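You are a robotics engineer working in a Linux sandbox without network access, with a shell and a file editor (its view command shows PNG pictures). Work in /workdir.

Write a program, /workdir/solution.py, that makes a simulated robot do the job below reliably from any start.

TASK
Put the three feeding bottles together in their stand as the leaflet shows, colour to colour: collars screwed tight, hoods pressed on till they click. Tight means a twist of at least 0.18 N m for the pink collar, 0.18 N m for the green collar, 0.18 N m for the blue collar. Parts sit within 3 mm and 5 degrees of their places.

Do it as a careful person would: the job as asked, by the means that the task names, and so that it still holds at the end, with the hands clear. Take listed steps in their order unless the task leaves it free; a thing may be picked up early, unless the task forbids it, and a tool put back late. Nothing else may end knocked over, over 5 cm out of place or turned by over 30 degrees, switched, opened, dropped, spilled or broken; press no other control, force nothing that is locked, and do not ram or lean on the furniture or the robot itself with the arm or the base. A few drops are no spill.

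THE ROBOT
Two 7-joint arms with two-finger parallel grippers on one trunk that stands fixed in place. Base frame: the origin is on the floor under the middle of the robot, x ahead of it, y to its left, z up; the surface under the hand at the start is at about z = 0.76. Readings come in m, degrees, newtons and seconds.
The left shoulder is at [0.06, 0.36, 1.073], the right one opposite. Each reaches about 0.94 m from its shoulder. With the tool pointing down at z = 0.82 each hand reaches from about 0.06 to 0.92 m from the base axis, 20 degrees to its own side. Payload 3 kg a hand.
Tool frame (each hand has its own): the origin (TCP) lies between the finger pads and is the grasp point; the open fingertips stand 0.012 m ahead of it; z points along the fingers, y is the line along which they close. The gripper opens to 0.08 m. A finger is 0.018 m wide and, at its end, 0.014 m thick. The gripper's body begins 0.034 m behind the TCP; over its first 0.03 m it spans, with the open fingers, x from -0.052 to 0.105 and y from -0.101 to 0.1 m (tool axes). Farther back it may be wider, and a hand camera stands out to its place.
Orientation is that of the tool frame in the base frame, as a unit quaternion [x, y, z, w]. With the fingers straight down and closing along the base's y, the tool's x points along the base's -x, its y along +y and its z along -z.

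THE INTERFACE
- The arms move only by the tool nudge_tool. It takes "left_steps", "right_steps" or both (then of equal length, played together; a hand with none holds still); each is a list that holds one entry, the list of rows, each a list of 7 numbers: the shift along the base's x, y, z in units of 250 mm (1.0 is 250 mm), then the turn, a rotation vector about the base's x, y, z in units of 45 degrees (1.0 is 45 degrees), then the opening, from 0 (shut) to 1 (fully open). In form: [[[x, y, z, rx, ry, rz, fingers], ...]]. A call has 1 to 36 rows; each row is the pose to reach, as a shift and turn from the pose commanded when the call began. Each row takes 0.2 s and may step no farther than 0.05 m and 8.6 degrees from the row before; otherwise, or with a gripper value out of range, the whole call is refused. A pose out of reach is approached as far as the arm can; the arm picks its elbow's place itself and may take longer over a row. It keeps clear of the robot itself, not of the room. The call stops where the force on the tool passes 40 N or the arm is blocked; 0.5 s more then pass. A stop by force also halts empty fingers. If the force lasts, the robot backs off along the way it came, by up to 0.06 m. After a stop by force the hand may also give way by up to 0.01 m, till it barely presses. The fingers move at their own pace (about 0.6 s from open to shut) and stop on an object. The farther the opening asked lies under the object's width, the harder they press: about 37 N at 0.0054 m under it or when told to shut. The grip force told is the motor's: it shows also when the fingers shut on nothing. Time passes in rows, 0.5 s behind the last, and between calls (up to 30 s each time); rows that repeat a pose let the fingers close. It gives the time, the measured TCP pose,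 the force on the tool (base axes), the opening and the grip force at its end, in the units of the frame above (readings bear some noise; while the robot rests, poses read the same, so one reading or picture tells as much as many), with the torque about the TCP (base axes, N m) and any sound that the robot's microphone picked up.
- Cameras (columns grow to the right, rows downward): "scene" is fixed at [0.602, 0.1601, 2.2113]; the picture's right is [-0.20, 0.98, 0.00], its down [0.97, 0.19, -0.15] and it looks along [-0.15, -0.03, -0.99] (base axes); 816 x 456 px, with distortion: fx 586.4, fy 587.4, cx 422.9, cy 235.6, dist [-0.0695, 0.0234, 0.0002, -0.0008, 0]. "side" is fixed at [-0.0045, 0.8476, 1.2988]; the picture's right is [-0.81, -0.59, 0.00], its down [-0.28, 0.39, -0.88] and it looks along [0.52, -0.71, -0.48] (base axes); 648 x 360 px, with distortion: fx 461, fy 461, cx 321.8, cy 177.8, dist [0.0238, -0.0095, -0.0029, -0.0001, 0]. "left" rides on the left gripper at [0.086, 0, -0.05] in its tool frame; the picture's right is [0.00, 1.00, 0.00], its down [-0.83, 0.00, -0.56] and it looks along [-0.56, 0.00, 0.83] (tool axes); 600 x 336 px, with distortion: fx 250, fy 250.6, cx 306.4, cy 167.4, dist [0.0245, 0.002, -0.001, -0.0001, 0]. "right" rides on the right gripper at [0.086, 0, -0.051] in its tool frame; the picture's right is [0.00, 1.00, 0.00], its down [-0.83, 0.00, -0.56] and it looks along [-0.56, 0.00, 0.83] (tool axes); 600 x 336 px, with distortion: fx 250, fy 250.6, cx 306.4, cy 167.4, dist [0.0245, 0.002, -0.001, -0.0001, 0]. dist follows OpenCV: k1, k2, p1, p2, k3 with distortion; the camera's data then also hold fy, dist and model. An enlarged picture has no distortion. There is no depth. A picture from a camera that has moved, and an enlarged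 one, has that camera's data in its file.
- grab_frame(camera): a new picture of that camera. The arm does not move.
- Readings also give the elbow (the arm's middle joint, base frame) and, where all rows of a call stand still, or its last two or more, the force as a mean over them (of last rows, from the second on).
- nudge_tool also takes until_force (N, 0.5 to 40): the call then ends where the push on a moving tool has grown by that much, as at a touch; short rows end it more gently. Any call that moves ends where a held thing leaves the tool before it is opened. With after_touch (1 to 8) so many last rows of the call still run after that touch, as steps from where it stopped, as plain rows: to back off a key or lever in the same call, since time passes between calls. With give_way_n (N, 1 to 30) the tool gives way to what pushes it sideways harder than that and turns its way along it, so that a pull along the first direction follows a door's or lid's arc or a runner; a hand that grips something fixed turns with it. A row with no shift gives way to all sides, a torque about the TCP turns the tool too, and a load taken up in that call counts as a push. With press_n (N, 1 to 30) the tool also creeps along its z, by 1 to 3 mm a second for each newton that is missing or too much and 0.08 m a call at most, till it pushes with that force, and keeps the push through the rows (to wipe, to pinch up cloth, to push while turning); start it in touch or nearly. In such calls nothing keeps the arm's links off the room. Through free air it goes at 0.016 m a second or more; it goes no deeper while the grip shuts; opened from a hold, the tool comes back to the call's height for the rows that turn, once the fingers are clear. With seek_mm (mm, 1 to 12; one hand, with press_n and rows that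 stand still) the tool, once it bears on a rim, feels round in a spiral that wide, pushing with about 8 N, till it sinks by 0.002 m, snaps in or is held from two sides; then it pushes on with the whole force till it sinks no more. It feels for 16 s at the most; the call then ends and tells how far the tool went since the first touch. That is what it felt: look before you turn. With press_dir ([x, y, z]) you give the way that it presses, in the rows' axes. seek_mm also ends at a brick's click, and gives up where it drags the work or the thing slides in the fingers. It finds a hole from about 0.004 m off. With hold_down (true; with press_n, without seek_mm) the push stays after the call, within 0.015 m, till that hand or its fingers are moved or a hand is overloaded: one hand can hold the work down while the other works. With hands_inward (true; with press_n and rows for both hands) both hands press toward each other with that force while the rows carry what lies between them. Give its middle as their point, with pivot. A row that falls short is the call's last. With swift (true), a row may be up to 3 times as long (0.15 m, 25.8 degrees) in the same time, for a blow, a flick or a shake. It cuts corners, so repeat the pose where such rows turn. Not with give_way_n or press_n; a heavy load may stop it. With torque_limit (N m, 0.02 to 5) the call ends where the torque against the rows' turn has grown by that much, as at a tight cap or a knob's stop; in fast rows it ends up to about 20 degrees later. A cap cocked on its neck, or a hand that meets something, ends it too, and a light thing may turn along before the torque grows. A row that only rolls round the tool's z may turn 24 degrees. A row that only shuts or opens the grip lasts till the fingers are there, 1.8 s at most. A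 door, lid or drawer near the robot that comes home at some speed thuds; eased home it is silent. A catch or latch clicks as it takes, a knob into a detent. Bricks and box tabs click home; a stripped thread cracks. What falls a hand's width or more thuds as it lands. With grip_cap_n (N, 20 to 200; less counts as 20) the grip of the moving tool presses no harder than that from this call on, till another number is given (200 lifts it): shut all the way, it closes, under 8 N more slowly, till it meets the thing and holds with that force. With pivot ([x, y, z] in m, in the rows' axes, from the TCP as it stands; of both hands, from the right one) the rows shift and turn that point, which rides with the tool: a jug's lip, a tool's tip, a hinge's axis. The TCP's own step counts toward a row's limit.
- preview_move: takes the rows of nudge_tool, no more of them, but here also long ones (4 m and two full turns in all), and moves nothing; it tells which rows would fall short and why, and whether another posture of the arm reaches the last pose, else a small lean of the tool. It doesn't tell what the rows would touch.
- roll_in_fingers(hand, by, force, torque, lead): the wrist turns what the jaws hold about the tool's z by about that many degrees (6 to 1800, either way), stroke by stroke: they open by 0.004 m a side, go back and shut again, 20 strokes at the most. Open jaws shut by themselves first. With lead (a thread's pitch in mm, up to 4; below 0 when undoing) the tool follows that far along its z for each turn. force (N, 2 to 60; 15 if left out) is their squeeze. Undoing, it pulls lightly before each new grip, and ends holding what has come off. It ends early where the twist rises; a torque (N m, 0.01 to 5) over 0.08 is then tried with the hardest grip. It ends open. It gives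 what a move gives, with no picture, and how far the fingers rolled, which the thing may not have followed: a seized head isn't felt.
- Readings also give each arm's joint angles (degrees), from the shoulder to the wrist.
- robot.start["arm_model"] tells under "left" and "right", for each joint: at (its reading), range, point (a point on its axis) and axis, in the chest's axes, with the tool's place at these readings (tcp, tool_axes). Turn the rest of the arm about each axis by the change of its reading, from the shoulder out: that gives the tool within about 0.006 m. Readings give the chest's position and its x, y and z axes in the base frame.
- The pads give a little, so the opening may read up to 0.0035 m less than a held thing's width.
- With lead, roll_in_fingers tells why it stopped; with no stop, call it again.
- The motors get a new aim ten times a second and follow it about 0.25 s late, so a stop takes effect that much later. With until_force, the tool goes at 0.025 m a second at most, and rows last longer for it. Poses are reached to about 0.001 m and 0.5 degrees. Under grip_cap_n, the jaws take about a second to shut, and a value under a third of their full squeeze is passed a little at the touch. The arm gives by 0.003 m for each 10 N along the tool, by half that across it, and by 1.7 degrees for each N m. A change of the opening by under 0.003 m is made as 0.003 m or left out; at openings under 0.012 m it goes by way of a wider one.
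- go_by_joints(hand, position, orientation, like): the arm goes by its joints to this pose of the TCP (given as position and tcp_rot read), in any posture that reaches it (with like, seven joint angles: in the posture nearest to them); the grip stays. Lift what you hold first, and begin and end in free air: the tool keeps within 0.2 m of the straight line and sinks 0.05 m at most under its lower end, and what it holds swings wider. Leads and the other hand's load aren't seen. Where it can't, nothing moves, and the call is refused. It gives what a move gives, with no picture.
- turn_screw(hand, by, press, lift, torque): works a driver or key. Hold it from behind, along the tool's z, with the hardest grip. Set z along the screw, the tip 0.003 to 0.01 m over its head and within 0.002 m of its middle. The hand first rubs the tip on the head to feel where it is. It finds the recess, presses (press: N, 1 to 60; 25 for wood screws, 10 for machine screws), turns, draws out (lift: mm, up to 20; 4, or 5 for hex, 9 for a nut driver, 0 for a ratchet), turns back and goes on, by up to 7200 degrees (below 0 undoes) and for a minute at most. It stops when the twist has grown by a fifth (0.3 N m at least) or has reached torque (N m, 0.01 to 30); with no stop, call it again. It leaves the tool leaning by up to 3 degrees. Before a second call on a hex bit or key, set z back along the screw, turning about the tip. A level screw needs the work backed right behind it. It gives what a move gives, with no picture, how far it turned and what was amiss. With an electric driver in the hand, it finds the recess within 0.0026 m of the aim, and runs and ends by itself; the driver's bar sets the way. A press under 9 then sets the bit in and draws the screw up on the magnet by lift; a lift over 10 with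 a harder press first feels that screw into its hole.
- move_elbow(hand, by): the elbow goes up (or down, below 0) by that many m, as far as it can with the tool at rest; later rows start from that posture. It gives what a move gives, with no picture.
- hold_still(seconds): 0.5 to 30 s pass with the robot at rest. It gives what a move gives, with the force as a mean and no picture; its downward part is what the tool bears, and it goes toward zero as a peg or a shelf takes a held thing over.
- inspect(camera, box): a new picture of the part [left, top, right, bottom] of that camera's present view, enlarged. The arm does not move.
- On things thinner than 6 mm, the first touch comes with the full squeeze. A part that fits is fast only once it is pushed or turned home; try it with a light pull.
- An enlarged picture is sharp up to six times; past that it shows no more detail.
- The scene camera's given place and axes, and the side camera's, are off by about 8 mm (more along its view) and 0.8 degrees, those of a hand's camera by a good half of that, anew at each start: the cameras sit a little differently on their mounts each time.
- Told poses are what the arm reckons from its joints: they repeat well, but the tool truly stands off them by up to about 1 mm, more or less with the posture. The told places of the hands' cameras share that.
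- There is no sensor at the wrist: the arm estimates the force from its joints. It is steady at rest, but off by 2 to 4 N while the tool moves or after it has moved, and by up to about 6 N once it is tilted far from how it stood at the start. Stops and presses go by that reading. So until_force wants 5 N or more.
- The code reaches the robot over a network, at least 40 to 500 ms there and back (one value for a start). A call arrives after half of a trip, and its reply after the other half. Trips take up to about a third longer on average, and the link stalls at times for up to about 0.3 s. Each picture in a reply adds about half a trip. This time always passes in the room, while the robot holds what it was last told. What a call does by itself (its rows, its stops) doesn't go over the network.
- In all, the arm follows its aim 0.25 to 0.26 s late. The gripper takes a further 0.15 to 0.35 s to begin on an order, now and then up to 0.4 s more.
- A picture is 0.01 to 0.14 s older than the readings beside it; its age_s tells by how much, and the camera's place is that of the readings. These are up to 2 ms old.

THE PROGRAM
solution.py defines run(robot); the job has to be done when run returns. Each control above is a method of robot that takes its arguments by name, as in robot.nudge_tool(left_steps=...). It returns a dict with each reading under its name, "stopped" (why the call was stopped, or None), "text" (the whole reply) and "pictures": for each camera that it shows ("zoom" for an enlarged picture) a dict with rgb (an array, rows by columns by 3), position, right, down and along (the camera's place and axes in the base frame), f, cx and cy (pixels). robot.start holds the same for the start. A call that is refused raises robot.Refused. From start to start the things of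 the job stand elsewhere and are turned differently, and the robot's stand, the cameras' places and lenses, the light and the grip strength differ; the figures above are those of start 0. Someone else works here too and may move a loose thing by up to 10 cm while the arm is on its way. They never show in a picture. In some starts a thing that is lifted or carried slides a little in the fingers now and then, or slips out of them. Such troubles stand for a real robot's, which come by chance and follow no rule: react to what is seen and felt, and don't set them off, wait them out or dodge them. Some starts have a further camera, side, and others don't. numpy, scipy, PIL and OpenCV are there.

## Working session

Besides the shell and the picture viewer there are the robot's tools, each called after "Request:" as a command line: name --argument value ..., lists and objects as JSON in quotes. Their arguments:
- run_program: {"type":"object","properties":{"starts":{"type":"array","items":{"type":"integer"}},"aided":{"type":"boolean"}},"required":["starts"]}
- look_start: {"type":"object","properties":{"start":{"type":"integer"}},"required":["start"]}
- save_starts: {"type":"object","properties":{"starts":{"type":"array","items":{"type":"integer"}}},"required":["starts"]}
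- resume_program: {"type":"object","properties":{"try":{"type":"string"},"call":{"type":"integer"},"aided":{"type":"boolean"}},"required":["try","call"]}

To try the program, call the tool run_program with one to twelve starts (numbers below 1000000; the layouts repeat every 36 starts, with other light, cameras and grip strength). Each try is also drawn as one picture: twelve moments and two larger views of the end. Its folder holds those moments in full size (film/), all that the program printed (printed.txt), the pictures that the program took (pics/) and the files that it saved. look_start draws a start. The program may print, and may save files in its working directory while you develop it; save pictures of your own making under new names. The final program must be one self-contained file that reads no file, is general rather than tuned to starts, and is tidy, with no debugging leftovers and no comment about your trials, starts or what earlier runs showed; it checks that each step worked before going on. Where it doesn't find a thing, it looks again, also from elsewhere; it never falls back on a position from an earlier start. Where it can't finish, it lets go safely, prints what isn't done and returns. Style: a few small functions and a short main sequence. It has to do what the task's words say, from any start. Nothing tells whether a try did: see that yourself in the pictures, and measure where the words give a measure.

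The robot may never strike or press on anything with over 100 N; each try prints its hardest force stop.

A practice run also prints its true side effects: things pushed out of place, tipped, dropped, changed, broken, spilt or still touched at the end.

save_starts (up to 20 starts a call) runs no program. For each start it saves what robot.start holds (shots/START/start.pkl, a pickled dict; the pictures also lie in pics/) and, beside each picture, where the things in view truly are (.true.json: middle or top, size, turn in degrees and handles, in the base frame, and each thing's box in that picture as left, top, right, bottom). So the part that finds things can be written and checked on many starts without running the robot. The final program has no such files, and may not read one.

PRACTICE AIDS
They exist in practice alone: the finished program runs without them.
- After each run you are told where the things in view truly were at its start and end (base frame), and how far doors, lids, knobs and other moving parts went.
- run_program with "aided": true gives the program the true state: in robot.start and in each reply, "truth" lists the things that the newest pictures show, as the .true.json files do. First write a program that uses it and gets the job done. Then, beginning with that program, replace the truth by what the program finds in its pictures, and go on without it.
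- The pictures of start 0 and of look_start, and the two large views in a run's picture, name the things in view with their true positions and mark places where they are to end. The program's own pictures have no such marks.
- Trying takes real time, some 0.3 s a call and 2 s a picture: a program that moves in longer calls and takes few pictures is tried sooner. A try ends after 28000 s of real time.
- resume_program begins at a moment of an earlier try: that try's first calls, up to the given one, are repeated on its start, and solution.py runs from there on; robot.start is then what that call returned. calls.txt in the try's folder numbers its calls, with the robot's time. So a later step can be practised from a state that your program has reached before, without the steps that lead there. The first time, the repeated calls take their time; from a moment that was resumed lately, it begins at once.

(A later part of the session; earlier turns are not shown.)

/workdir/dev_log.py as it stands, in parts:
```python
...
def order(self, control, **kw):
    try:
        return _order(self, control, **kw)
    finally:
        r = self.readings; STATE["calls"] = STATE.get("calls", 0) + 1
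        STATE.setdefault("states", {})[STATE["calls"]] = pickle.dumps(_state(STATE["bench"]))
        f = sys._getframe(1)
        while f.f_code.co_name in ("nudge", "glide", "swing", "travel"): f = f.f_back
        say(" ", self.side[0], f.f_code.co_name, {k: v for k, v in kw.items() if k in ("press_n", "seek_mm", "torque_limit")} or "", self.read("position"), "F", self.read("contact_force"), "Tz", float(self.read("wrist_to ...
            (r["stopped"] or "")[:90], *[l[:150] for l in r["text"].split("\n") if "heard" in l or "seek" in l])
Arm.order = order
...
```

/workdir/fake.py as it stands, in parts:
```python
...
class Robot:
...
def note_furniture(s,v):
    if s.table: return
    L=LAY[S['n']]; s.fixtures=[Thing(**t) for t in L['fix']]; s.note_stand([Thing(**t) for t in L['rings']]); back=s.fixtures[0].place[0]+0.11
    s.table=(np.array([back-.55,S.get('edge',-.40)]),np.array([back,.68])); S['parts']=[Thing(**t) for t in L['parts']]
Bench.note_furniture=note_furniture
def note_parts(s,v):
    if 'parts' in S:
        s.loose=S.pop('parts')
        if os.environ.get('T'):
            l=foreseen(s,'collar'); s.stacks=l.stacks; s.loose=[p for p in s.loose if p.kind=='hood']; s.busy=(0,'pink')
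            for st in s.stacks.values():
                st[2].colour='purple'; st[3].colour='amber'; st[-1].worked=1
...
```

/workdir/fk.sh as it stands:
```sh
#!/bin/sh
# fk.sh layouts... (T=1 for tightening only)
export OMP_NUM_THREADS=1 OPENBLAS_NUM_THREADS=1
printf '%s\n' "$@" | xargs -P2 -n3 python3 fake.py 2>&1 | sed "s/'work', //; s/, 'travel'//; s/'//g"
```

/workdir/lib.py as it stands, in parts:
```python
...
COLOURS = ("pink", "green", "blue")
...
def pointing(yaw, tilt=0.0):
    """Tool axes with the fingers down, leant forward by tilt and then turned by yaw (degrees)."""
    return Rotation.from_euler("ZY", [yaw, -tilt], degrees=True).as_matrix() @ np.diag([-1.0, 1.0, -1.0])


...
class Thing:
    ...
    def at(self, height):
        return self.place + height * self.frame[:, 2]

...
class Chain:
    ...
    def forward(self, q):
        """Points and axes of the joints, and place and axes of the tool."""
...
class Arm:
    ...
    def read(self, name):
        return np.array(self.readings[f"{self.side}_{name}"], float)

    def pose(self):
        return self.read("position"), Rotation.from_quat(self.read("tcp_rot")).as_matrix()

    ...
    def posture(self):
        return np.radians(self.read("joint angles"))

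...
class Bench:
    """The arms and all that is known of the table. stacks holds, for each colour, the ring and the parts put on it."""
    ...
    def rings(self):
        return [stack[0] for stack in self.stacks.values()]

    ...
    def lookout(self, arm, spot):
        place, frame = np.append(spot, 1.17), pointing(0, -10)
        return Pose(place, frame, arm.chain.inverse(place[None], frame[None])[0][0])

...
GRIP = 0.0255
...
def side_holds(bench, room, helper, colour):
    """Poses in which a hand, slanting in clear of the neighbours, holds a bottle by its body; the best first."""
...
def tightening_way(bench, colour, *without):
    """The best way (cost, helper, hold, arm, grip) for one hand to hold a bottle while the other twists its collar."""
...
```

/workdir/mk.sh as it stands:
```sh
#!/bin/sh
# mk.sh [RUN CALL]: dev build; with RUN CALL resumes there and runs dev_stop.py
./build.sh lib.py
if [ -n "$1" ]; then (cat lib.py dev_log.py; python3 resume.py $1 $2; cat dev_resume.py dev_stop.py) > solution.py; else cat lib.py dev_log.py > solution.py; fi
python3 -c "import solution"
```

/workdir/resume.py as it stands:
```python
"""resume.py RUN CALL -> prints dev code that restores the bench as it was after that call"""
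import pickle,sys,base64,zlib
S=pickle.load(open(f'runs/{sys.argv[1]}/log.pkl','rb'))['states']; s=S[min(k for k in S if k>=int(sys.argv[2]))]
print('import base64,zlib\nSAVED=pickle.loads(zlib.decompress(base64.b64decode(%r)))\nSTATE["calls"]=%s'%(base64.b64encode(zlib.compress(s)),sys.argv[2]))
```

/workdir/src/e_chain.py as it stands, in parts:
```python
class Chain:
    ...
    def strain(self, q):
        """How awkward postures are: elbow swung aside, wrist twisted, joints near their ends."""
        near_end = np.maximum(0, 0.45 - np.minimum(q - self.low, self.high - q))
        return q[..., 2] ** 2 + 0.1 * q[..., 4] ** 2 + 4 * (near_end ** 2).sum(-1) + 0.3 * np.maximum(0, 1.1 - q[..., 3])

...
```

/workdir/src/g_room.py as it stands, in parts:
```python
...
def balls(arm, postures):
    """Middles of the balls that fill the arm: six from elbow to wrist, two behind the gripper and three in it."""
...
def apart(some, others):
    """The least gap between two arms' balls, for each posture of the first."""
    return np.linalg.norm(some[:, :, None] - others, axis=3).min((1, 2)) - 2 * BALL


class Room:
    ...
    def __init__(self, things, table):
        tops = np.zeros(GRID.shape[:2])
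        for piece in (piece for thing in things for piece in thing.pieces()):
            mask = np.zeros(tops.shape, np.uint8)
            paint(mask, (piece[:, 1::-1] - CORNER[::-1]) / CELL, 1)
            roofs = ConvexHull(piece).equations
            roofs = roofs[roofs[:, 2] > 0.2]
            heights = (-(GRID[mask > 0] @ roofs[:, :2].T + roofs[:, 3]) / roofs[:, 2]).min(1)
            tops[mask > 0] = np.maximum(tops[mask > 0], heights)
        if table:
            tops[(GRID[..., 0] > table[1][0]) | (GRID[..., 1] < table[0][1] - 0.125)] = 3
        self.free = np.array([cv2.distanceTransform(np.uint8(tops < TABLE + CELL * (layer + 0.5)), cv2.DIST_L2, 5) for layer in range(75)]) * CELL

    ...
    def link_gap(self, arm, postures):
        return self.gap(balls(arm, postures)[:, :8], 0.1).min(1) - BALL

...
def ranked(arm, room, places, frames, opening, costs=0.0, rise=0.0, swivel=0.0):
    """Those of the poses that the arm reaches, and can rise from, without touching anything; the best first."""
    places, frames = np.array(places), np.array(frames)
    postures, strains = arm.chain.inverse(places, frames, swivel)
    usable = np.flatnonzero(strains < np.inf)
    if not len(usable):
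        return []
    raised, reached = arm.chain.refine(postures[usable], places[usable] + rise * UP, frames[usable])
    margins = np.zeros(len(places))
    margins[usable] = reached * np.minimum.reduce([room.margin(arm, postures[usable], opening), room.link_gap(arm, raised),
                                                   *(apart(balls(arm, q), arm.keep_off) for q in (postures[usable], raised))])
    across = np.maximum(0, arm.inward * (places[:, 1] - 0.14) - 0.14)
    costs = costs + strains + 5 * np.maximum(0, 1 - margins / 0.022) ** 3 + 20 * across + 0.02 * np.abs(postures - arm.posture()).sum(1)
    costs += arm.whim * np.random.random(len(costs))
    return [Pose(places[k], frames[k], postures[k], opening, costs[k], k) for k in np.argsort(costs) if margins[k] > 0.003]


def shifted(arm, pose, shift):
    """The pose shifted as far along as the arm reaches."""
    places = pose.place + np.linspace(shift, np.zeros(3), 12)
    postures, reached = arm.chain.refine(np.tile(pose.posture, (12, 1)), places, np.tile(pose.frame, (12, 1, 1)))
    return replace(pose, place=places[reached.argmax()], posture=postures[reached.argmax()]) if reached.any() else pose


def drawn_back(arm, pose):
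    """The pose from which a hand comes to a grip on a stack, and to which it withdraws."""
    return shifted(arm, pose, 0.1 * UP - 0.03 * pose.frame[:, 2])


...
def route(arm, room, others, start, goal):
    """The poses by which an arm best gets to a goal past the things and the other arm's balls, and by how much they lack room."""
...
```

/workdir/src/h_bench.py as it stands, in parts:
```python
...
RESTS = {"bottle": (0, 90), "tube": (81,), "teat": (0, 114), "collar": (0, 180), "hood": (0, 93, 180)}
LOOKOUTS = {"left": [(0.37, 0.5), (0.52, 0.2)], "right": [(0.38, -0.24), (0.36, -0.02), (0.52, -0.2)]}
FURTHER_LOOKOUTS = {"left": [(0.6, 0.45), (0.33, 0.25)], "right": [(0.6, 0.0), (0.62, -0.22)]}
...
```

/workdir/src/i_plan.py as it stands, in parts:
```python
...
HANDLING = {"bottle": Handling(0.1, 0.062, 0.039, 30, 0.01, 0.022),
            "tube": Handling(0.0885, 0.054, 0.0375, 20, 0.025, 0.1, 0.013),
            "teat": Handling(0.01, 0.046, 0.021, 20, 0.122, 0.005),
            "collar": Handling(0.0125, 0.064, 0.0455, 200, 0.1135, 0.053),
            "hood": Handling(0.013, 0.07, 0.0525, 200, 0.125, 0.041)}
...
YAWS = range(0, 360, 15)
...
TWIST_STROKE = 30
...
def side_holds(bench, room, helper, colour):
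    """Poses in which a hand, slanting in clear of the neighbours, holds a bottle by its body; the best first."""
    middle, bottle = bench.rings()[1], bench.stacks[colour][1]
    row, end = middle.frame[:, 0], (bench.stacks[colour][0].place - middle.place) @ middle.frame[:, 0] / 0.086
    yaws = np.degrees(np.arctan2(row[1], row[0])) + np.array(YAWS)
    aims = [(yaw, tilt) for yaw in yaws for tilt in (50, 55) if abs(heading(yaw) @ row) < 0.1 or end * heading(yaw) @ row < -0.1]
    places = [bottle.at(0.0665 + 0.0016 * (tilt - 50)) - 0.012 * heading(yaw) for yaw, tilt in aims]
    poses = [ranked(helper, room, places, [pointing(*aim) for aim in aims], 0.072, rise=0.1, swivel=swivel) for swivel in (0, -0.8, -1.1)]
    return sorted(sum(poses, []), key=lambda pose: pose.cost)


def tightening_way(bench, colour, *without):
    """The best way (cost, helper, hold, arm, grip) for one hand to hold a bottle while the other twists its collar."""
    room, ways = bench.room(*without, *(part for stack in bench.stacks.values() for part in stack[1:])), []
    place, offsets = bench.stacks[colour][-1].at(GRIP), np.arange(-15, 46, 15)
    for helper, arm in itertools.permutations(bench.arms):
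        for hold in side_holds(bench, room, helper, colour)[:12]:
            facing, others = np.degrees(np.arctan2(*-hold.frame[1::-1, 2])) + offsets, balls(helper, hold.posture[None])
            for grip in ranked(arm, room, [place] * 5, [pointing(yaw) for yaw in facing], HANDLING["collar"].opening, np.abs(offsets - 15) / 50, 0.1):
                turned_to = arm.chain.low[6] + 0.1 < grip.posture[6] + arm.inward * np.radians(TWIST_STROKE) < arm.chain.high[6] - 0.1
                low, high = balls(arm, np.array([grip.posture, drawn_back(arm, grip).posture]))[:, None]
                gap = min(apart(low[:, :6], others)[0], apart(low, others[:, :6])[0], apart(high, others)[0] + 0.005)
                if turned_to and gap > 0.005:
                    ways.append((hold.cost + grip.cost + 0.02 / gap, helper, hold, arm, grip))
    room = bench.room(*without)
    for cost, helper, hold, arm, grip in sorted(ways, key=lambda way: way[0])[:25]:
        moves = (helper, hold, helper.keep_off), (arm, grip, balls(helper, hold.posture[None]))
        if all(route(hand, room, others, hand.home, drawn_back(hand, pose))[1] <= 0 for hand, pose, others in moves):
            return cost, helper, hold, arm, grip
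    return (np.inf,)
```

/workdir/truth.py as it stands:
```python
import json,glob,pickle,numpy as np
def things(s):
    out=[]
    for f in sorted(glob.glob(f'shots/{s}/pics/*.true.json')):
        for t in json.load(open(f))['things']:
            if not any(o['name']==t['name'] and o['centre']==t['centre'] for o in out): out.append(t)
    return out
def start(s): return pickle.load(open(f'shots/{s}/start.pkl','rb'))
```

View /workdir/v/a.png

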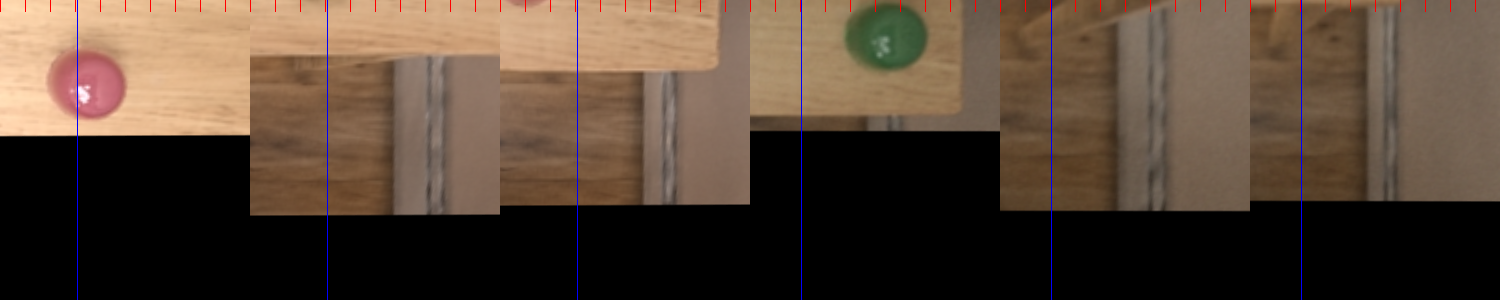

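```bash
cd /workdir && sed -i 's/table\[0\]\[1\] - 0.125/table[0][1] - 0.145/' src/g_room.py && sed -i "s/S.get('edge',-.40)/(-.45 if TABLES[S['n']]<-.43 and S['n']!=12 else -.396)/" fake.py && ./mk.sh && T=1 ./fk.sh 4 29 9 28 33 0 && cat > t20.py <<'EOF'
import os; os.environ['T']='1'
from fake import *
n,c=int(sys.argv[1]),sys.argv[2]; r=Robot(n); b=Bench(r); b.note_furniture(0); b.note_parts(0)
print([(x.colour,x.place[:2].round(3).tolist()) for x in b.rings()], [(str(x),x.place[:2].round(3).tolist()) for x in b.loose+b.fixtures])
room=b.room(*(p for s in b.stacks.values() for p in s[1:])); full=b.room()
place,offsets=b.stacks[c][-1].at(GRIP),np.arange(-15,46,15)
for helper,arm in itertools.permutations(b.arms):
    for hold in side_holds(b,room,helper,c)[:14]:
        facing,others=np.degrees(np.arctan2(*-hold.frame[1::-1,2]))+offsets,balls(helper,hold.posture[None]); line=''
        for grip in ranked(arm,room,[place]*5,[pointing(y) for y in facing],.064,np.abs(offsets-15)/50,.1):
            t=arm.chain.low[6]+.1<grip.posture[6]+arm.inward*np.radians(30)<arm.chain.high[6]-.1
            low,high=balls(arm,np.array([grip.posture,drawn_back(arm,grip).posture]))[:,None]
            line+=' | %d%s %.0f %.0f %.0f r%.0f'%(offsets[grip.number],'' if t else 'X',1e3*apart(low[:,:6],others)[0],1e3*apart(low,others[:,:6])[0],1e3*apart(high,others)[0],1e3*route(arm,full,others,arm.home,drawn_back(arm,grip))[1])
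        print(helper.side[0],'yaw %.0f tilt %.0f sw %.1f cost %.1f r%.0f'%(np.degrees(np.arctan2(*hold.frame[1::-1,2])),np.degrees(np.arccos(-hold.frame[2,2])),hold.posture[2],hold.cost,1e3*route(helper,full,helper.keep_off,helper.home,drawn_back(helper,hold))[1]),line)
EOF
python3 t20.py 4 pink; python3 t20.py 29 blue
```

```text
28 sim 175 real 13 []
33 sim 212 real 22 [pink hood]
0 sim 175 real 12 []
4 sim 379 real 61 [green hood, green hood, green hood, green hood] 
    Trouble: no hand can hold the pink bottle.(5, pink) x4
29 sim 263 real 36 [green hood] 
    Trouble: no hand can hold the blue bottle.(5, blue) x3
9 sim 181 real 12 [] 
    r nudge [tighten, withdraw, rise, glide] room -20 other 505 x1 
    r swing [tighten, withdraw, park] room -20 other 375 x1
[('pink', [0.465, 0.04]), ('green', [0.475, 0.125]), ('blue', [0.485, 0.21])] [('pink hood', [0.744, -0.297]), ('green hood', [0.452, -0.07]), ('blue hood', [0.609, 0.04]), ('leaflet', [0.759, 0.147]), ('rack', [0.504, 0.491])]
l yaw 143 tilt 50 sw 0.0 cost 0.1 r-40  | 15 -92 -92 -90 r4 | 30 -92 -92 -81 r21 | 0 -92 -92 -95 r1 | 45 -92 -92 -71 r34 | -15X -92 -92 -91 r13
l yaw 143 tilt 55 sw 0.0 cost 0.1 r-40  | 15 -82 -82 -99 r6 | 30 -82 -82 -93 r3 | 0 -82 -82 -96 r14 | 45 -82 -82 -82 r4 | -15X -82 -82 -86 r26
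l yaw 128 tilt 50 sw 0.0 cost 0.1 r-23  | 15 -106 -106 -70 r0 | 30 -106 -106 -63 r0 | 0X -106 -106 -71 r6 | 45 -106 -106 -58 r7 | -15X -106 -106 -65 r13
l yaw 128 tilt 55 sw 0.0 cost 0.2 r-27  | 15 -96 -96 -71 r5 | 30 -96 -96 -69 r4 | 0X -96 -96 -68 r12 | 45 -96 -96 -71 r0 | -15X -96 -96 -66 r16
l yaw 158 tilt 50 sw 0.0 cost 0.3 r-40  | 15 -57 -86 -79 r18 | 30 -57 -86 -75 r17 | 0 -57 -86 -81 r17 | 45 -57 -86 -80 r21 | -15 -57 -86 -81 r21
l yaw 158 tilt 55 sw 0.0 cost 0.3 r-40  | 15 -48 -87 -87 r7 | 30 -48 -87 -87 r1 | 0 -48 -87 -83 r12 | 45 -48 -87 -85 r2 | -15 -48 -87 -78 r10
l yaw 113 tilt 50 sw 0.0 cost 0.8 r0  | 15X -79 -79 -40 r0 | 30 -79 -79 -36 r2 | 45 -79 -79 -37 r3 | 0X -79 -79 -41 r3 | -15X -82 -82 -46 r0
l yaw 128 tilt 55 sw -0.6 cost 0.9 r-11  | 15 -97 -97 -48 r0 | 30 -97 -97 -40 r7 | 0X -97 -97 -57 r0 | 45 -97 -97 -48 r5 | -15X -97 -97 -61 r0
l yaw 128 tilt 55 sw -0.6 cost 0.9 r-11  | 15 -97 -97 -48 r0 | 30 -97 -97 -40 r7 | 0X -97 -97 -57 r0 | 45 -97 -97 -47 r5 | -15X -97 -97 -61 r0
l yaw 128 tilt 50 sw -0.6 cost 0.9 r-14  | 15 -101 -101 -34 r3 | 30 -101 -101 -33 r5 | 0X -101 -101 -43 r0 | 45 -101 -101 -39 r2 | -15X -101 -101 -49 r0
l yaw 128 tilt 50 sw -0.6 cost 0.9 r-14  | 15 -101 -101 -34 r3 | 30 -101 -101 -33 r5 | 0X -101 -101 -43 r0 | 45 -101 -101 -39 r2 | -15X -101 -101 -49 r0
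l yaw 113 tilt 55 sw 0.0 cost 1.0 r0  | 15X -87 -87 -46 r0 | 30 -87 -87 -37 r6 | 45 -87 -87 -44 r4 | 0X -87 -87 -53 r0 | -15X -81 -81 -56 r0
l yaw 158 tilt 50 sw -0.8 cost 1.1 r-40  | 15 -75 -75 -83 r3 | 30 -75 -75 -74 r3 | 0 -75 -75 -86 r9 | 45 -75 -75 -69 r1 | -15 -75 -75 -82 r0
l yaw 158 tilt 55 sw -0.8 cost 1.1 r-40  | 15 -63 -63 -90 r2 | 30 -63 -63 -89 r0 | 0 -63 -63 -86 r8 | 45 -63 -63 -84 r0 | -15 -63 -63 -79 r12
r yaw 143 tilt 50 sw 0.0 cost 0.2 r-24  | 15 39 -14 -31 r0 | 0 39 -14 -24 r0 | 30 39 -14 -34 r0 | -15 39 -14 -17 r0 | 45 39 -14 -42 r0
r yaw 143 tilt 55 sw 0.0 cost 0.2 r-24  | 15 53 0 -23 r0 | 0 53 0 -14 r0 | 30 53 0 -28 r0 | -15 53 0 -4 r0 | 45 53 0 -29 r0
r yaw 128 tilt 50 sw 0.0 cost 0.2 r-24  | 15 45 -13 -19 r0 | 30 45 -13 -31 r0 | 0 45 -13 -7 r0 | 45 45 -13 -43 r0 | -15 45 -13 -15 r0
r yaw 128 tilt 55 sw 0.0 cost 0.2 r-24  | 15 60 4 -1 r0 | 30 60 4 -14 r0 | 0 60 4 11 r-11 | 45 60 4 -26 r0 | -15 60 4 -0 r0
r yaw 158 tilt 50 sw 0.0 cost 0.3 r-24  | 15 28 -30 -55 r0 | 0 28 -30 -50 r0 | 30 28 -30 -56 r0 | -15 28 -30 -42 r0 | 45 28 -30 -53 r0
r yaw 158 tilt 55 sw 0.0 cost 0.3 r-24  | 15 43 -23 -50 r0 | 0 43 -23 -42 r0 | 30 43 -23 -54 r0 | -15 43 -23 -32 r0 | 45 43 -23 -53 r0
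r yaw 113 tilt 50 sw 0.0 cost 0.7 r-24  | 15 48 -13 -19 r0 | 30 48 -13 -31 r0 | 0 48 -13 -7 r0 | 45 48 -13 -43 r0 | -15 48 -13 -15 r0
r yaw 113 tilt 55 sw 0.0 cost 0.8 r-24  | 15 64 4 -0 r0 | 30 64 4 -13 r0 | 0 64 4 11 r-11 | 45 63 4 -25 r0 | -15 64 4 -1 r0
r yaw 143 tilt 50 sw -0.8 cost 1.0 r-24  | 15 -2 -46 -71 r0 | 0 -2 -46 -66 r0 | 30 -2 -46 -71 r0 | -15 -2 -46 -58 r0 | 45 -2 -46 -67 r0
r yaw 143 tilt 55 sw -0.8 cost 1.0 r-24  | 15 14 -40 -66 r0 | 0 14 -40 -58 r0 | 30 14 -40 -71 r0 | -15 14 -40 -48 r0 | 45 14 -40 -70 r0
r yaw 128 tilt 50 sw -0.8 cost 1.0 r-24  | 15 4 -22 -46 r0 | 30 4 -22 -48 r0 | 0 4 -22 -39 r0 | 45 4 -22 -47 r0 | -15 4 -22 -30 r0
r yaw 8 tilt 50 sw -0.6 cost 1.0 r-24  | 15 26 91 74 r-40 | 30 26 91 64 r-40 | 0 26 91 84 r-40 | 45 26 83 55 r-40 | -15 26 91 74 r-40
r yaw 128 tilt 55 sw -0.8 cost 1.0 r-24  | 15 19 -15 -39 r0 | 30 19 -15 -44 r0 | 0 19 -15 -30 r0 | 45 19 -15 -44 r0 | -15 19 -15 -20 r0
r yaw 8 tilt 50 sw -0.8 cost 1.0 r-24  | 15 26 109 74 r-40 | 30 26 97 64 r-40 | 0 26 102 84 r-40 | 45 26 84 55 r-40 | -15 26 89 74 r-40
[('pink', [0.526, 0.198]), ('green', [0.528, 0.112]), ('blue', [0.53, 0.026])] [('pink hood', [0.628, -0.252]), ('green hood', [0.399, -0.22]), ('blue hood', [0.495, -0.155]), ('leaflet', [0.759, 0.096]), ('rack', [0.503, 0.441])]
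l yaw 151 tilt 50 sw 0.0 cost 0.2 r-36  | 15 -73 -73 -94 r0 | 30 -73 -73 -85 r0 | 0 -73 -73 -106 r0 | 45 -73 -73 -95 r0 | -15X -73 -73 -118 r0
l yaw 136 tilt 50 sw 0.0 cost 0.2 r-32  | 15 -86 -86 -78 r0 | 30 -86 -86 -78 r0 | 0X -86 -86 -82 r0 | 45 -86 -86 -73 r0 | -15X -86 -86 -79 r6
l yaw 136 tilt 55 sw 0.0 cost 0.2 r-17  | 15 -69 -69 -92 r0 | 30 -69 -69 -94 r0 | 0X -69 -69 -84 r0 | 45 -69 -69 -89 r0 | -15X -69 -69 -75 r3
l yaw 121 tilt 50 sw 0.0 cost 0.3 r-32  | 15X -102 -102 -44 r1 | 30 -102 -102 -51 r0 | 0X -102 -102 -50 r0 | 45 -101 -101 -55 r0 | -15X -103 -103 -59 r0
l yaw 121 tilt 55 sw 0.0 cost 0.4 r-37  | 15X -97 -97 -52 r0 | 30 -97 -97 -57 r0 | 0X -97 -97 -64 r0 | 45 -97 -97 -64 r0 | -15X -98 -98 -72 r0
l yaw 151 tilt 55 sw 0.0 cost 0.4 r-14  | 15 -59 -69 -104 r0 | 30 -59 -69 -93 r0 | 0 -59 -69 -109 r0 | 45 -59 -69 -93 r0 | -15X -59 -69 -103 r0
l yaw 106 tilt 50 sw 0.1 cost 0.6 r-14  | 15X -100 -100 -26 r0 | 30X -100 -100 -16 r14 | 45 -100 -100 -25 r9 | 0X -101 -101 -34 r0 | -15X -90 -90 -37 r0
l yaw 106 tilt 50 sw 0.1 cost 0.6 r-14  | 15X -100 -100 -26 r0 | 30X -100 -100 -16 r14 | 45 -100 -100 -25 r9 | 0X -101 -101 -34 r0 | -15X -90 -90 -37 r0
l yaw 106 tilt 50 sw 0.1 cost 0.6 r-14  | 15X -100 -100 -26 r0 | 30X -100 -100 -16 r14 | 45 -100 -100 -25 r9 | 0X -101 -101 -34 r0 | -15X -90 -90 -37 r0
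l yaw 106 tilt 55 sw 0.1 cost 0.6 r-17  | 15X -110 -110 -37 r0 | 30X -110 -110 -27 r0 | 45 -110 -110 -28 r2 | 0X -109 -109 -44 r0 | -15X -85 -85 -46 r0
l yaw 106 tilt 55 sw 0.1 cost 0.6 r-17  | 15X -110 -110 -37 r0 | 30X -110 -110 -27 r0 | 45 -110 -110 -28 r2 | 0X -109 -109 -44 r0 | -15X -85 -85 -46 r0
l yaw 106 tilt 55 sw 0.1 cost 0.6 r-17  | 15X -110 -110 -37 r0 | 30X -110 -110 -27 r0 | 45 -110 -110 -28 r2 | 0X -109 -109 -44 r0 | -15X -85 -85 -46 r0
l yaw 121 tilt 50 sw -0.3 cost 0.7 r-27  | 15X -114 -114 -33 r0 | 30 -114 -114 -34 r2 | 0X -114 -114 -43 r0 | 45 -114 -114 -40 r0 | -15X -113 -113 -50 r0
l yaw 121 tilt 50 sw -0.3 cost 0.7 r-27  | 15X -114 -114 -33 r0 | 30 -114 -114 -34 r2 | 0X -114 -114 -43 r0 | 45 -114 -114 -40 r0 | -15X -113 -113 -50 r0
r yaw 151 tilt 50 sw 0.0 cost 0.2 r-40  | 15 19 -16 -53 r0 | 30 19 -16 -53 r0 | 0 19 -16 -48 r0 | 45 19 -16 -48 r0 | -15 19 -16 -40 r0
r yaw 136 tilt 50 sw 0.0 cost 0.2 r-40  | 15 28 -13 -26 r0 | 30 28 -13 -32 r0 | 0 28 -13 -19 r0 | 45 28 -13 -44 r0 | -15 28 -13 -13 r0
r yaw 136 tilt 55 sw 0.0 cost 0.2 r-40  | 15 42 5 -18 r0 | 30 42 5 -23 r0 | 0 42 5 -10 r0 | 45 42 5 -27 r0 | -15 43 5 1 r-1
r yaw 121 tilt 50 sw 0.0 cost 0.2 r-40  | 15 33 -12 -21 r0 | 30 33 -12 -34 r0 | 0 33 -12 -9 r0 | 45 33 -12 -45 r0 | -15 33 -12 -11 r0
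r yaw 121 tilt 55 sw 0.0 cost 0.2 r-40  | 15 48 5 -3 r0 | 30 48 5 -16 r0 | 0 48 5 9 r-9 | 45 48 5 -28 r0 | -15 48 5 3 r-3
r yaw 106 tilt 50 sw 0.0 cost 0.3 r-40  | 15 35 -12 -21 r0 | 30 35 -12 -34 r0 | 0 35 -12 -9 r0 | 45 35 -12 -46 r0 | -15 35 -12 -11 r0
r yaw 106 tilt 55 sw 0.0 cost 0.3 r-40  | 15 50 5 -3 r0 | 30 50 5 -16 r0 | 0 50 5 10 r-10 | 45 50 5 -28 r0 | -15 50 5 2 r-2
r yaw 91 tilt 50 sw 0.0 cost 0.4 r-40  | 15 32 -13 -20 r0 | 30 32 -13 -33 r0 | 0 32 -13 -8 r0 | 45 32 -13 -45 r0 | -15 32 -13 -12 r0
r yaw 151 tilt 55 sw 0.0 cost 0.4 r-40  | 15 34 -9 -48 r0 | 30 34 -9 -50 r0 | 0 34 -9 -41 r0 | 45 34 -9 -48 r0 | -15 34 -9 -30 r0
r yaw 91 tilt 55 sw 0.0 cost 0.4 r-40  | 15 49 4 -1 r0 | 30 49 4 -14 r0 | 0 49 4 11 r-11 | 45 49 4 -26 r0 | -15 49 4 0 r-0
r yaw 76 tilt 50 sw 0.0 cost 0.5 r-40  | 15 18 -13 -17 r0 | 30 18 -13 -30 r0 | 0 18 -13 -5 r0 | 45 18 -13 -42 r0 | -15 18 -13 -17 r0
r yaw 76 tilt 55 sw 0.0 cost 0.5 r-40  | 15 30 5 3 r-3 | 30 30 5 -10 r0 | 0 30 5 9 r-9 | 45 30 5 -22 r0 | -15 30 5 -3 r0
r yaw 61 tilt 50 sw -0.0 cost 0.7 r-40  | 15 -5 -11 -8 r0 | 30 -5 -11 -20 r0 | 0 -5 -11 -10 r0 | 45 -5 -11 -32 r0 | -15 -5 -11 -22 r0
r yaw 61 tilt 55 sw -0.0 cost 0.7 r-40  | 15 6 6 13 r-13 | 30 6 6 1 r-1 | 0 6 6 6 r-6 | 45 6 6 -12 r0 | -15 6 6 -6 r0
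```

```bash
cd /workdir && python3 - <<'EOF'
def sub(f, a, b, n=1):
    s=open(f).read(); assert s.count(a)>=1, (f,a); open(f,'w').write(s.replace(a,b) if n==0 else s.replace(a,b,n))
f='src/i_plan.py'
s=open(f).read(); i=s.index('    place, offsets = bench.stacks[colour][-1].at(GRIP)'); j=s.index('    room = bench.room(*without)')
s=s[:i]+'''    places, frames = [bench.stacks[colour][-1].at(GRIP)] * len(YAWS), [bench.rings()[1].frame @ pointing(yaw) for yaw in YAWS]
    for helper, arm in itertools.permutations(bench.arms):
        holds = side_holds(bench, room, helper, colour)
        for grip in ranked(arm, room, places, frames, HANDLING["collar"].opening, rise=0.1):
            if not arm.chain.low[6] + 0.1 < grip.posture[6] + arm.inward * np.radians(TWIST_STROKE) < arm.chain.high[6] - 0.1:
                continue
            low, high = balls(arm, np.array([grip.posture, drawn_back(arm, grip).posture]))[:, None]
            for hold in holds:
                facing = np.degrees(np.angle(complex(*grip.frame[:2, 0]) / complex(*hold.frame[:2, 2]))) - TWIST_STROKE / 2
                if abs(facing) < 31:
                    others = balls(helper, hold.posture[None])
                    gap = min(apart(low[:, :6], others)[0], apart(low, others[:, :6])[0], apart(high, others)[0] + 0.01)
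                    ways += [(hold.cost + grip.cost + abs(facing) / 50 + 0.02 / gap, helper, hold, arm, grip)] if gap > 0.003 else []
'''+s[j:]
open(f,'w').write(s)
sub(f,'''    poses = [ranked(helper, room, places, [pointing(*aim) for aim in aims], 0.072, rise=0.1, swivel=swivel) for swivel in (0, -0.8, -1.1)]
    return sorted(sum(poses, []), key=lambda pose: pose.cost)
''','''    frames = [pointing(*aim) for aim in aims]
    return [pose for swivel in (0, -0.5, -0.8, -1.1) for pose in ranked(helper, room, places, frames, 0.072, rise=0.12, swivel=swivel)]
''')
sub(f,'holds a bottle by its body; the best first.','holds a bottle by its body.')
f='src/g_room.py'
sub(f,'room.link_gap(arm, raised),\n                                                   *(apart(balls(arm, q), arm.keep_off) for q in (postures[usable], raised))])',
 'arm_gap(postures[usable]), arm_gap(raised)])')
sub(f,'''    places, frames = np.array(places), np.array(frames)
''','''    def arm_gap(postures):
        return 0.55 * np.minimum(room.link_gap(arm, postures), apart(balls(arm, postures), arm.keep_off))

    places, frames = np.array(places), np.array(frames)
''')
EOF
./mk.sh;  T=1 timeout 580 ./fk.sh $(seq 0 35) | awk '{printf "%s%s", ($0 ~ /^ /) ? "\n" : " ; ", $0}'
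```

```text
 ; 0 sim 175 real 10 [] ; 3 sim 181 real 13 [] ; 1 sim 169 real 10 [] ; 4 sim 188 real 13 [] ; 2 sim 181 real 11 [] ; 5 sim 175 real 12 [] ; 6 sim 169 real 9 [] ; 9 sim 181 real 10 [] 
    r nudge [tighten, withdraw, rise, glide] room -20 other 505 x1 
    r swing [tighten, withdraw, park] room -20 other 375 x1 ; 7 sim 169 real 9 [] ; 8 sim 172 real 10 [] ; 10 sim 168 real 12 [] ; 12 sim 169 real 10 [] ; 11 sim 174 real 11 [] ; 13 sim 187 real 10 [] ; 15 sim 172 real 9 [] ; 14 sim 187 real 11 [] ; 16 sim 184 real 12 [] ; 18 sim 178 real 11 [] ; 17 sim 172 real 11 [] ; 19 sim 178 real 11 [] 
    r nudge [tighten, hold_bottle, glide] room -60 other 515 x1 
    r nudge [tighten, hold_bottle, glide] room -60 other 585 x1 
    r nudge [tighten, withdraw, glide] room -60 other 585 x1 
    r nudge [tighten, withdraw, rise, glide] room -60 other 521 x1 ; 21 sim 168 real 10 [] ; 20 sim 175 real 10 [] ; 22 sim 175 real 10 [] ; 23 sim 181 real 12 [] 
    r nudge [tighten, hold_bottle, glide] room -16 other 537 x1 
    r nudge [tighten, hold_bottle, glide] room -16 other 586 x1 
    r nudge [tighten, withdraw, glide] room -16 other 586 x1 
    r nudge [tighten, withdraw, rise, glide] room -16 other 537 x1 ; 24 sim 181 real 12 [] 
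    r nudge [tighten, hold_bottle, glide] room -4 other 524 x1 
    r nudge [tighten, hold_bottle, glide] room -4 other 574 x1 
    r nudge [tighten, withdraw, glide] room -4 other 574 x1 
    r nudge [tighten, withdraw, rise, glide] room -4 other 525 x1 ; 27 sim 169 real 9 [] ; 25 sim 175 real 10 [] ; 26 sim 168 real 9 [] ; 28 sim 175 real 10 [] ; 29 sim 174 real 10 [] ; 30 sim 187 real 11 [] ; 31 sim 175 real 9 [] ; 33 sim 181 real 10 [] ; 32 sim 174 real 10 [] ; 34 sim 175 real 11 [] ; 35 sim 187 real 11 []
```

```bash
cd /workdir && cat > t20.py <<'EOF'
import os; os.environ['T']='1'
from fake import *
def dls(a,q,p,R,n=12):
    p0=a.chain.forward(q[None])[2][0]; out=[]
    for k in range(1,n+1):
        for _ in range(5):
            pts,ax,t,Rr=a.chain.forward(q[None]); e=np.r_[p0+(p-p0)*k/n-t[0],.3*Rotation.from_matrix(R@Rr[0].T).as_rotvec()]
            J=np.c_[np.cross(ax[0],t[0]-pts[0]),.3*ax[0]]; q=q+J@np.linalg.solve(J.T@J+1e-5*np.eye(6),e)
        out.append(q)
    return np.array(out)
for n in map(int,sys.argv[1:]):
    r=Robot(n); b=Bench(r); b.note_furniture(0); b.note_parts(0); room=b.room()
    for c in COLOURS:
        cost,h,hold,a,grip=tightening_way(b,c)
        if h.side=='right':
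            pre=drawn_back(h,hold); path=dls(h,pre.posture,hold.place,hold.frame)
            print(n,c,b.stacks[c][0].place[:2].round(2),'cost %.1f yaw %.0f'%(cost,np.degrees(np.arctan2(*hold.frame[1::-1,2]))),np.degrees([pre.posture,hold.posture,path[-1]]).round().astype(int).tolist(),(room.link_gap(h,np.array([pre.posture,hold.posture,path[-1]]))*1000).round())
EOF
python3 t20.py 9 19 23 24 0; python3 -c "
import truth; m=truth.start(0)['arm_model']['right']; print(m['range'])"
```

```text
9 pink [0.52 0.08] cost 1.2 yaw 79 [[-6, 35, 33, 111, -113, -26, 60], [3, 49, 25, 115, -76, -26, 17], [-17, 62, 48, 109, -114, -8, 40]] [40. 40. 40.]
9 green [0.51 0.17] cost 1.8 yaw 4 [[123, 57, -71, 121, 8, 9, 65], [114, 73, -61, 113, 29, 3, 57], [113, 70, -61, 115, 12, 2, 71]] [40. 40. 40.]
9 blue [0.51 0.25] cost 1.5 yaw 4 [[99, 42, -46, 101, -36, 26, 94], [96, 59, -46, 95, -28, 18, 97], [94, 58, -43, 94, -34, 19, 100]] [40. 40. 40.]
19 pink [0.39 0.04] cost 1.4 yaw 90 [[-26, 28, 51, 137, -104, -26, 37], [-12, 45, 39, 143, -57, -26, -19], [-9, 44, 36, 142, -60, -28, -15]] [36. 40. 40.]
19 green [0.43 0.12] cost 2.1 yaw -30 [[123, 42, -63, 113, -17, 52, 107], [123, 66, -63, 113, 11, 41, 96], [114, 54, -54, 113, -13, 41, 111]] [40. 40. 40.]
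23 pink [0.43 0.2 ] cost 1.9 yaw -1 [[122, 41, -62, 116, -37, 29, 105], [121, 67, -62, 113, -3, 16, 91], [113, 56, -55, 111, -35, 20, 112]] [40. 40. 40.]
23 green [0.43 0.12] cost 2.0 yaw -1 [[143, 65, -78, 134, 28, 17, 58], [132, 74, -64, 127, 37, 8, 60], [131, 72, -63, 128, 32, 7, 64]] [40. 40. 40.]
23 blue [0.43 0.03] cost 1.3 yaw 89 [[-26, 33, 51, 126, -122, -26, 54], [-10, 46, 33, 132, -79, -26, 3], [-27, 60, 51, 123, -126, -9, 41]] [24. 40. -4.]
24 pink [0.44 0.22] cost 1.9 yaw -1 [[122, 45, -62, 112, -30, 29, 101], [121, 70, -62, 109, 3, 18, 86], [113, 59, -55, 108, -28, 21, 107]] [40. 40. 40.]
24 green [0.43 0.14] cost 2.0 yaw -1 [[140, 60, -77, 131, 14, 16, 69], [129, 72, -64, 125, 25, 8, 69], [128, 70, -64, 126, 18, 8, 75]] [40. 40. 40.]
24 blue [0.43 0.05] cost 1.3 yaw 89 [[-22, 33, 48, 124, -120, -26, 55], [-7, 46, 32, 130, -78, -26, 4], [-24, 60, 51, 121, -124, -9, 40]] [40. 40.  8.]
0 pink [0.55 0.21] cost 1.6 yaw -7 [[96, 43, -46, 98, -32, 34, 96], [93, 60, -46, 93, -24, 25, 98], [90, 58, -43, 93, -30, 26, 102]] [40. 40. 40.]
0 green [0.56 0.13] cost 1.6 yaw 8 [[118, 60, -67, 120, 53, 2, 20], [103, 67, -53, 115, 35, -9, 40], [104, 69, -52, 111, 55, -7, 22]] [40. 40. 40.]
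0 blue [0.57 0.04] cost 1.1 yaw 68 [[-3, 31, 24, 116, -94, -26, 49], [0, 47, 25, 119, -57, -26, 4], [6, 46, 18, 117, -61, -29, 12]] [40. 40. 40.]
[[-164.0, 164.0], [-99.0, 99.0], [-164.0, 164.0], [6.0, 174.0], [-164.0, 164.0], [-33.0, 179.0], [-209.0, 119.0]]
```

```bash
cd /workdir && sed -i 's/+ 4 \* (near_end \*\* 2)/+ 12 * (near_end ** 2)/' src/e_chain.py && ./mk.sh && python3 t20.py 9 19 23 24 0 | cut -c1-210;  T=1 timeout 500 ./fk.sh $(seq 0 35) | awk '{printf "%s%s", ($0 ~ /^ /) ? "\n" : " ; ", $0}' | sed 's/sim [0-9]* real [0-9]* \[\]//g'
```

```text
9 pink [0.52 0.08] cost 1.7 yaw 4 [[104, 44, -46, 107, 127, -26, -64], [112, 67, -53, 120, 67, -8, 17], [103, 64, -47, 102, 129, -16, -53]] [40. 40. 40.]
9 green [0.51 0.17] cost 1.8 yaw 4 [[123, 57, -71, 121, 8, 9, 65], [114, 73, -61, 113, 29, 3, 57], [113, 70, -61, 115, 12, 2, 71]] [40. 40. 40.]
9 blue [0.51 0.25] cost 1.5 yaw 4 [[100, 43, -47, 101, -34, 26, 93], [97, 60, -47, 95, -26, 17, 95], [94, 58, -44, 94, -32, 19, 99]] [40. 40. 40.]
19 pink [0.39 0.04] cost 1.9 yaw -0 [[157, 72, -78, 147, 56, 17, 40], [140, 67, -61, 144, 41, -1, 58], [143, 73, -60, 140, 64, 5, 40]] [40. 40. 40.]
19 green [0.43 0.12] cost 2.1 yaw -30 [[123, 42, -63, 113, -17, 52, 107], [123, 66, -63, 113, 11, 41, 96], [114, 54, -54, 113, -13, 41, 111]] [40. 40. 40.]
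19 blue [0.47 0.19] cost 2.0 yaw -30 [[114, 59, -63, 91, -5, 59, 99], [112, 75, -63, 90, 9, 52, 97], [109, 69, -57, 90, -3, 51, 104]] [40. 40. 40.]
23 pink [0.43 0.2 ] cost 2.0 yaw -1 [[122, 41, -62, 116, -37, 29, 105], [121, 67, -62, 113, -3, 16, 91], [113, 56, -55, 111, -35, 20, 112]] [40. 40. 40.]
23 green [0.43 0.12] cost 2.0 yaw -1 [[143, 65, -78, 134, 28, 17, 58], [132, 74, -64, 127, 37, 8, 60], [131, 72, -63, 128, 32, 7, 64]] [40. 40. 40.]
23 blue [0.43 0.03] cost 1.8 yaw -1 [[150, 69, -78, 145, 56, 13, 35], [131, 65, -60, 142, 36, -6, 58], [132, 70, -58, 138, 64, -2, 35]] [40. 40. 40.]
24 pink [0.44 0.22] cost 2.0 yaw -1 [[122, 45, -62, 112, -30, 29, 101], [121, 70, -62, 109, 3, 18, 86], [113, 59, -55, 108, -28, 21, 107]] [40. 40. 40.]
24 green [0.43 0.14] cost 2.0 yaw -1 [[140, 60, -77, 131, 14, 16, 69], [129, 72, -64, 125, 25, 8, 69], [128, 70, -64, 126, 18, 8, 75]] [40. 40. 40.]
24 blue [0.43 0.05] cost 1.9 yaw -1 [[148, 69, -78, 143, 52, 14, 38], [131, 68, -60, 138, 43, -2, 53], [133, 71, -60, 136, 59, 1, 40]] [40. 40. 40.]
0 pink [0.55 0.21] cost 1.7 yaw -7 [[96, 43, -46, 98, -32, 34, 96], [93, 60, -46, 93, -24, 25, 98], [90, 58, -43, 93, -30, 26, 102]] [40. 40. 40.]
0 green [0.56 0.13] cost 1.6 yaw 8 [[118, 60, -67, 120, 53, 2, 20], [103, 67, -53, 115, 35, -9, 40], [104, 69, -52, 111, 55, -7, 22]] [40. 40. 40.]
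 ; 0  ; 3  ; 1  ; 4  ; 2  ; 5  ; 6  ; 9  ; 7  ; 10  
    r swing [tighten] room 40 other -4 x1 
    r swing [tighten, withdraw, park] room 40 other -4 x1 ; 8  ; 12  ; 11  ; 13  ; 15  ; 14  
    l swing [tighten, hold_bottle, go] room 0 other 57 x1 ; 16  ; 18  ; 17  ; 21  ; 19  ; 22  ; 20  ; 23  ; 24  ; 27  ; 25  ; 28  ; 26  ; 29  ; 30  ; 31  ; 33  ; 32  ; 34  ; 35  
    l swing [tighten, withdraw, park] room 0 other 49 x1
```

```bash
cd /workdir && python3 - <<'EOF'
s=open('dev_log.py').read()
s=s.replace('''if "heard" in l or "seek" in l])''','''if "heard" in l or "seek" in l or "short" in l], "q", self.read("joint angles").round().astype(int).tolist())''')
open('dev_log.py','w').write(s)
EOF
./mk.sh; ./fk.sh 3 5 9 1 2 4
```

```text
1 sim 801 real 80 [tube, tube]
3 sim 837 real 88 [tube, tube, tube] 
    l swing [add, fetch, lay_down, lay_down, go] room 40 other -30 x1 
    l nudge [add, fetch, lay_down, lay_down, glide] room 37 other -30 x1 
    l nudge [add, fetch, lay_down, lay_down, rise, glide] room 40 other -30 x1 
    l swing [add, fetch, pick, go, park] room 40 other -30 x1 
    l swing [add, fetch, lay_down, lay_down, go] room 40 other -23 x1 
    l nudge [add, fetch, lay_down, lay_down, glide] room 40 other -23 x1 
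    l nudge [add, fetch, lay_down, lay_down, rise, glide] room 40 other -23 x1 
    l swing [add, fetch, pick, go, park] room 40 other -23 x1 
    l nudge [add, fetch, take_anyhow, pick, rise, glide] room 0 other 455 x1 
    l swing [add, fetch, lay_down, lay_down, go] room 37 other -21 x1 
    l nudge [add, fetch, lay_down, lay_down, glide] room 32 other -21 x1 
    l nudge [add, fetch, lay_down, lay_down, rise, glide] room 40 other -21 x1 
    l swing [add, fetch, pick, go, park] room 40 other -21 x1
2 sim 772 real 66 [tube]
5 sim 787 real 69 [teat]
4 sim 807 real 79 [tube, tube]
9 sim 892 real 103 [tube, tube] 
    Trouble: there is no free way for the arm.(1, blue) x4 
    r swing [add, fetch, pick, go] room 24 other -13 x1 
    r nudge [add, fetch, pick, glide] room 33 other -13 x1 
    r nudge [add, fetch, pick, rise, glide] room 20 other -13 x1 
    r swing [add, line_up, go] room 40 other -13 x1
```

```bash
cd /workdir && python3 - <<'EOF'
def sub(f, a, b, n=1):
    s=open(f).read(); assert s.count(a)>=1, (f,a); open(f,'w').write(s.replace(a,b) if n==0 else s.replace(a,b,n))
f='src/g_room.py'
sub(f,'''"""The pose shifted as far along as the arm reaches."""''','''"""The pose shifted as far along as the arm reaches without coming near the other one."""''')
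sub(f,'''    return replace(pose, place=places[reached.argmax()]''','''    reached &= apart(balls(arm, postures), arm.keep_off) > 0.01
    return replace(pose, place=places[reached.argmax()]''')
EOF
./mk.sh; cat > t21.py <<'EOF'
from fake import *
r=Robot(9); b=Bench(r); b.note_furniture(0); b.note_parts(0); room=b.room(); a=b.arms[1]
for x in (.3,.38,.45):
    print(x,[(y,int(1000*room.link_gap(a,b.lookout(a,(x,y)).posture[None])[0]),round(balls(a,b.lookout(a,(x,y)).posture[None])[0,:,1].max()+.06,2)) for y in (-.24,-.27,-.3,-.33,-.36)])
print(balls(a,a.home.posture[None]).round(2), np.degrees(a.home.posture).round())
EOF
python3 t21.py
```

```text
0.3 [(-0.24, -11, np.float64(-0.13)), (-0.27, 0, np.float64(-0.16)), (-0.3, 16, np.float64(-0.19)), (-0.33, 32, np.float64(-0.21)), (-0.36, 40, np.float64(-0.23))]
0.38 [(-0.24, 24, np.float64(-0.13)), (-0.27, 28, np.float64(-0.16)), (-0.3, 36, np.float64(-0.19)), (-0.33, 40, np.float64(-0.21)), (-0.36, 40, np.float64(-0.23))]
0.45 [(-0.24, 40, np.float64(-0.13)), (-0.27, 40, np.float64(-0.16)), (-0.3, 40, np.float64(-0.19)), (-0.33, 40, np.float64(-0.21)), (-0.36, 40, np.float64(-0.23))]
[[[-0.06 -0.33  1.38]
  [-0.02 -0.46  1.38]
  [ 0.15 -0.33  1.39]
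  [ 0.19 -0.25  1.39]
  [ 0.31 -0.21  1.39]
  [ 0.33 -0.27  1.39]
  [ 0.42 -0.24  1.42]
  [ 0.41 -0.24  1.36]
  [ 0.35 -0.24  1.23]
  [ 0.39 -0.19  1.22]
  [ 0.39 -0.29  1.22]]] [ 19. -33.  -0. 134.   3.  88.  18.]
```

```bash
cd /workdir && sed -i 's/(0.38, -0.24), (0.36/(0.38, -0.31), (0.36/' src/h_bench.py && ./mk.sh && ./fk.sh 3 6 7 9 8 10 && (nohup ./fk.sh $(seq 11 35) 0 1 2 4 5 > fk_all.txt 2>&1 &)
```

```text
9 sim 813 real 78 [tube, tube]
3 sim 828 real 89 [tube, tube, tube] 
    l nudge [add, fetch, take_anyhow, pick, rise, glide] room 0 other 506 x1
8 sim 830 real 82 [tube, tube, tube]
6 sim 780 real 74 [tube, tube]
7 sim 745 real 64 [] 
    short [add, rise, glide] 9 mm x1
10 sim 727 real 68 [] 
    r swing [tighten] room 40 other -4 x1 
    r swing [tighten, withdraw, park] room 40 other -4 x1
```

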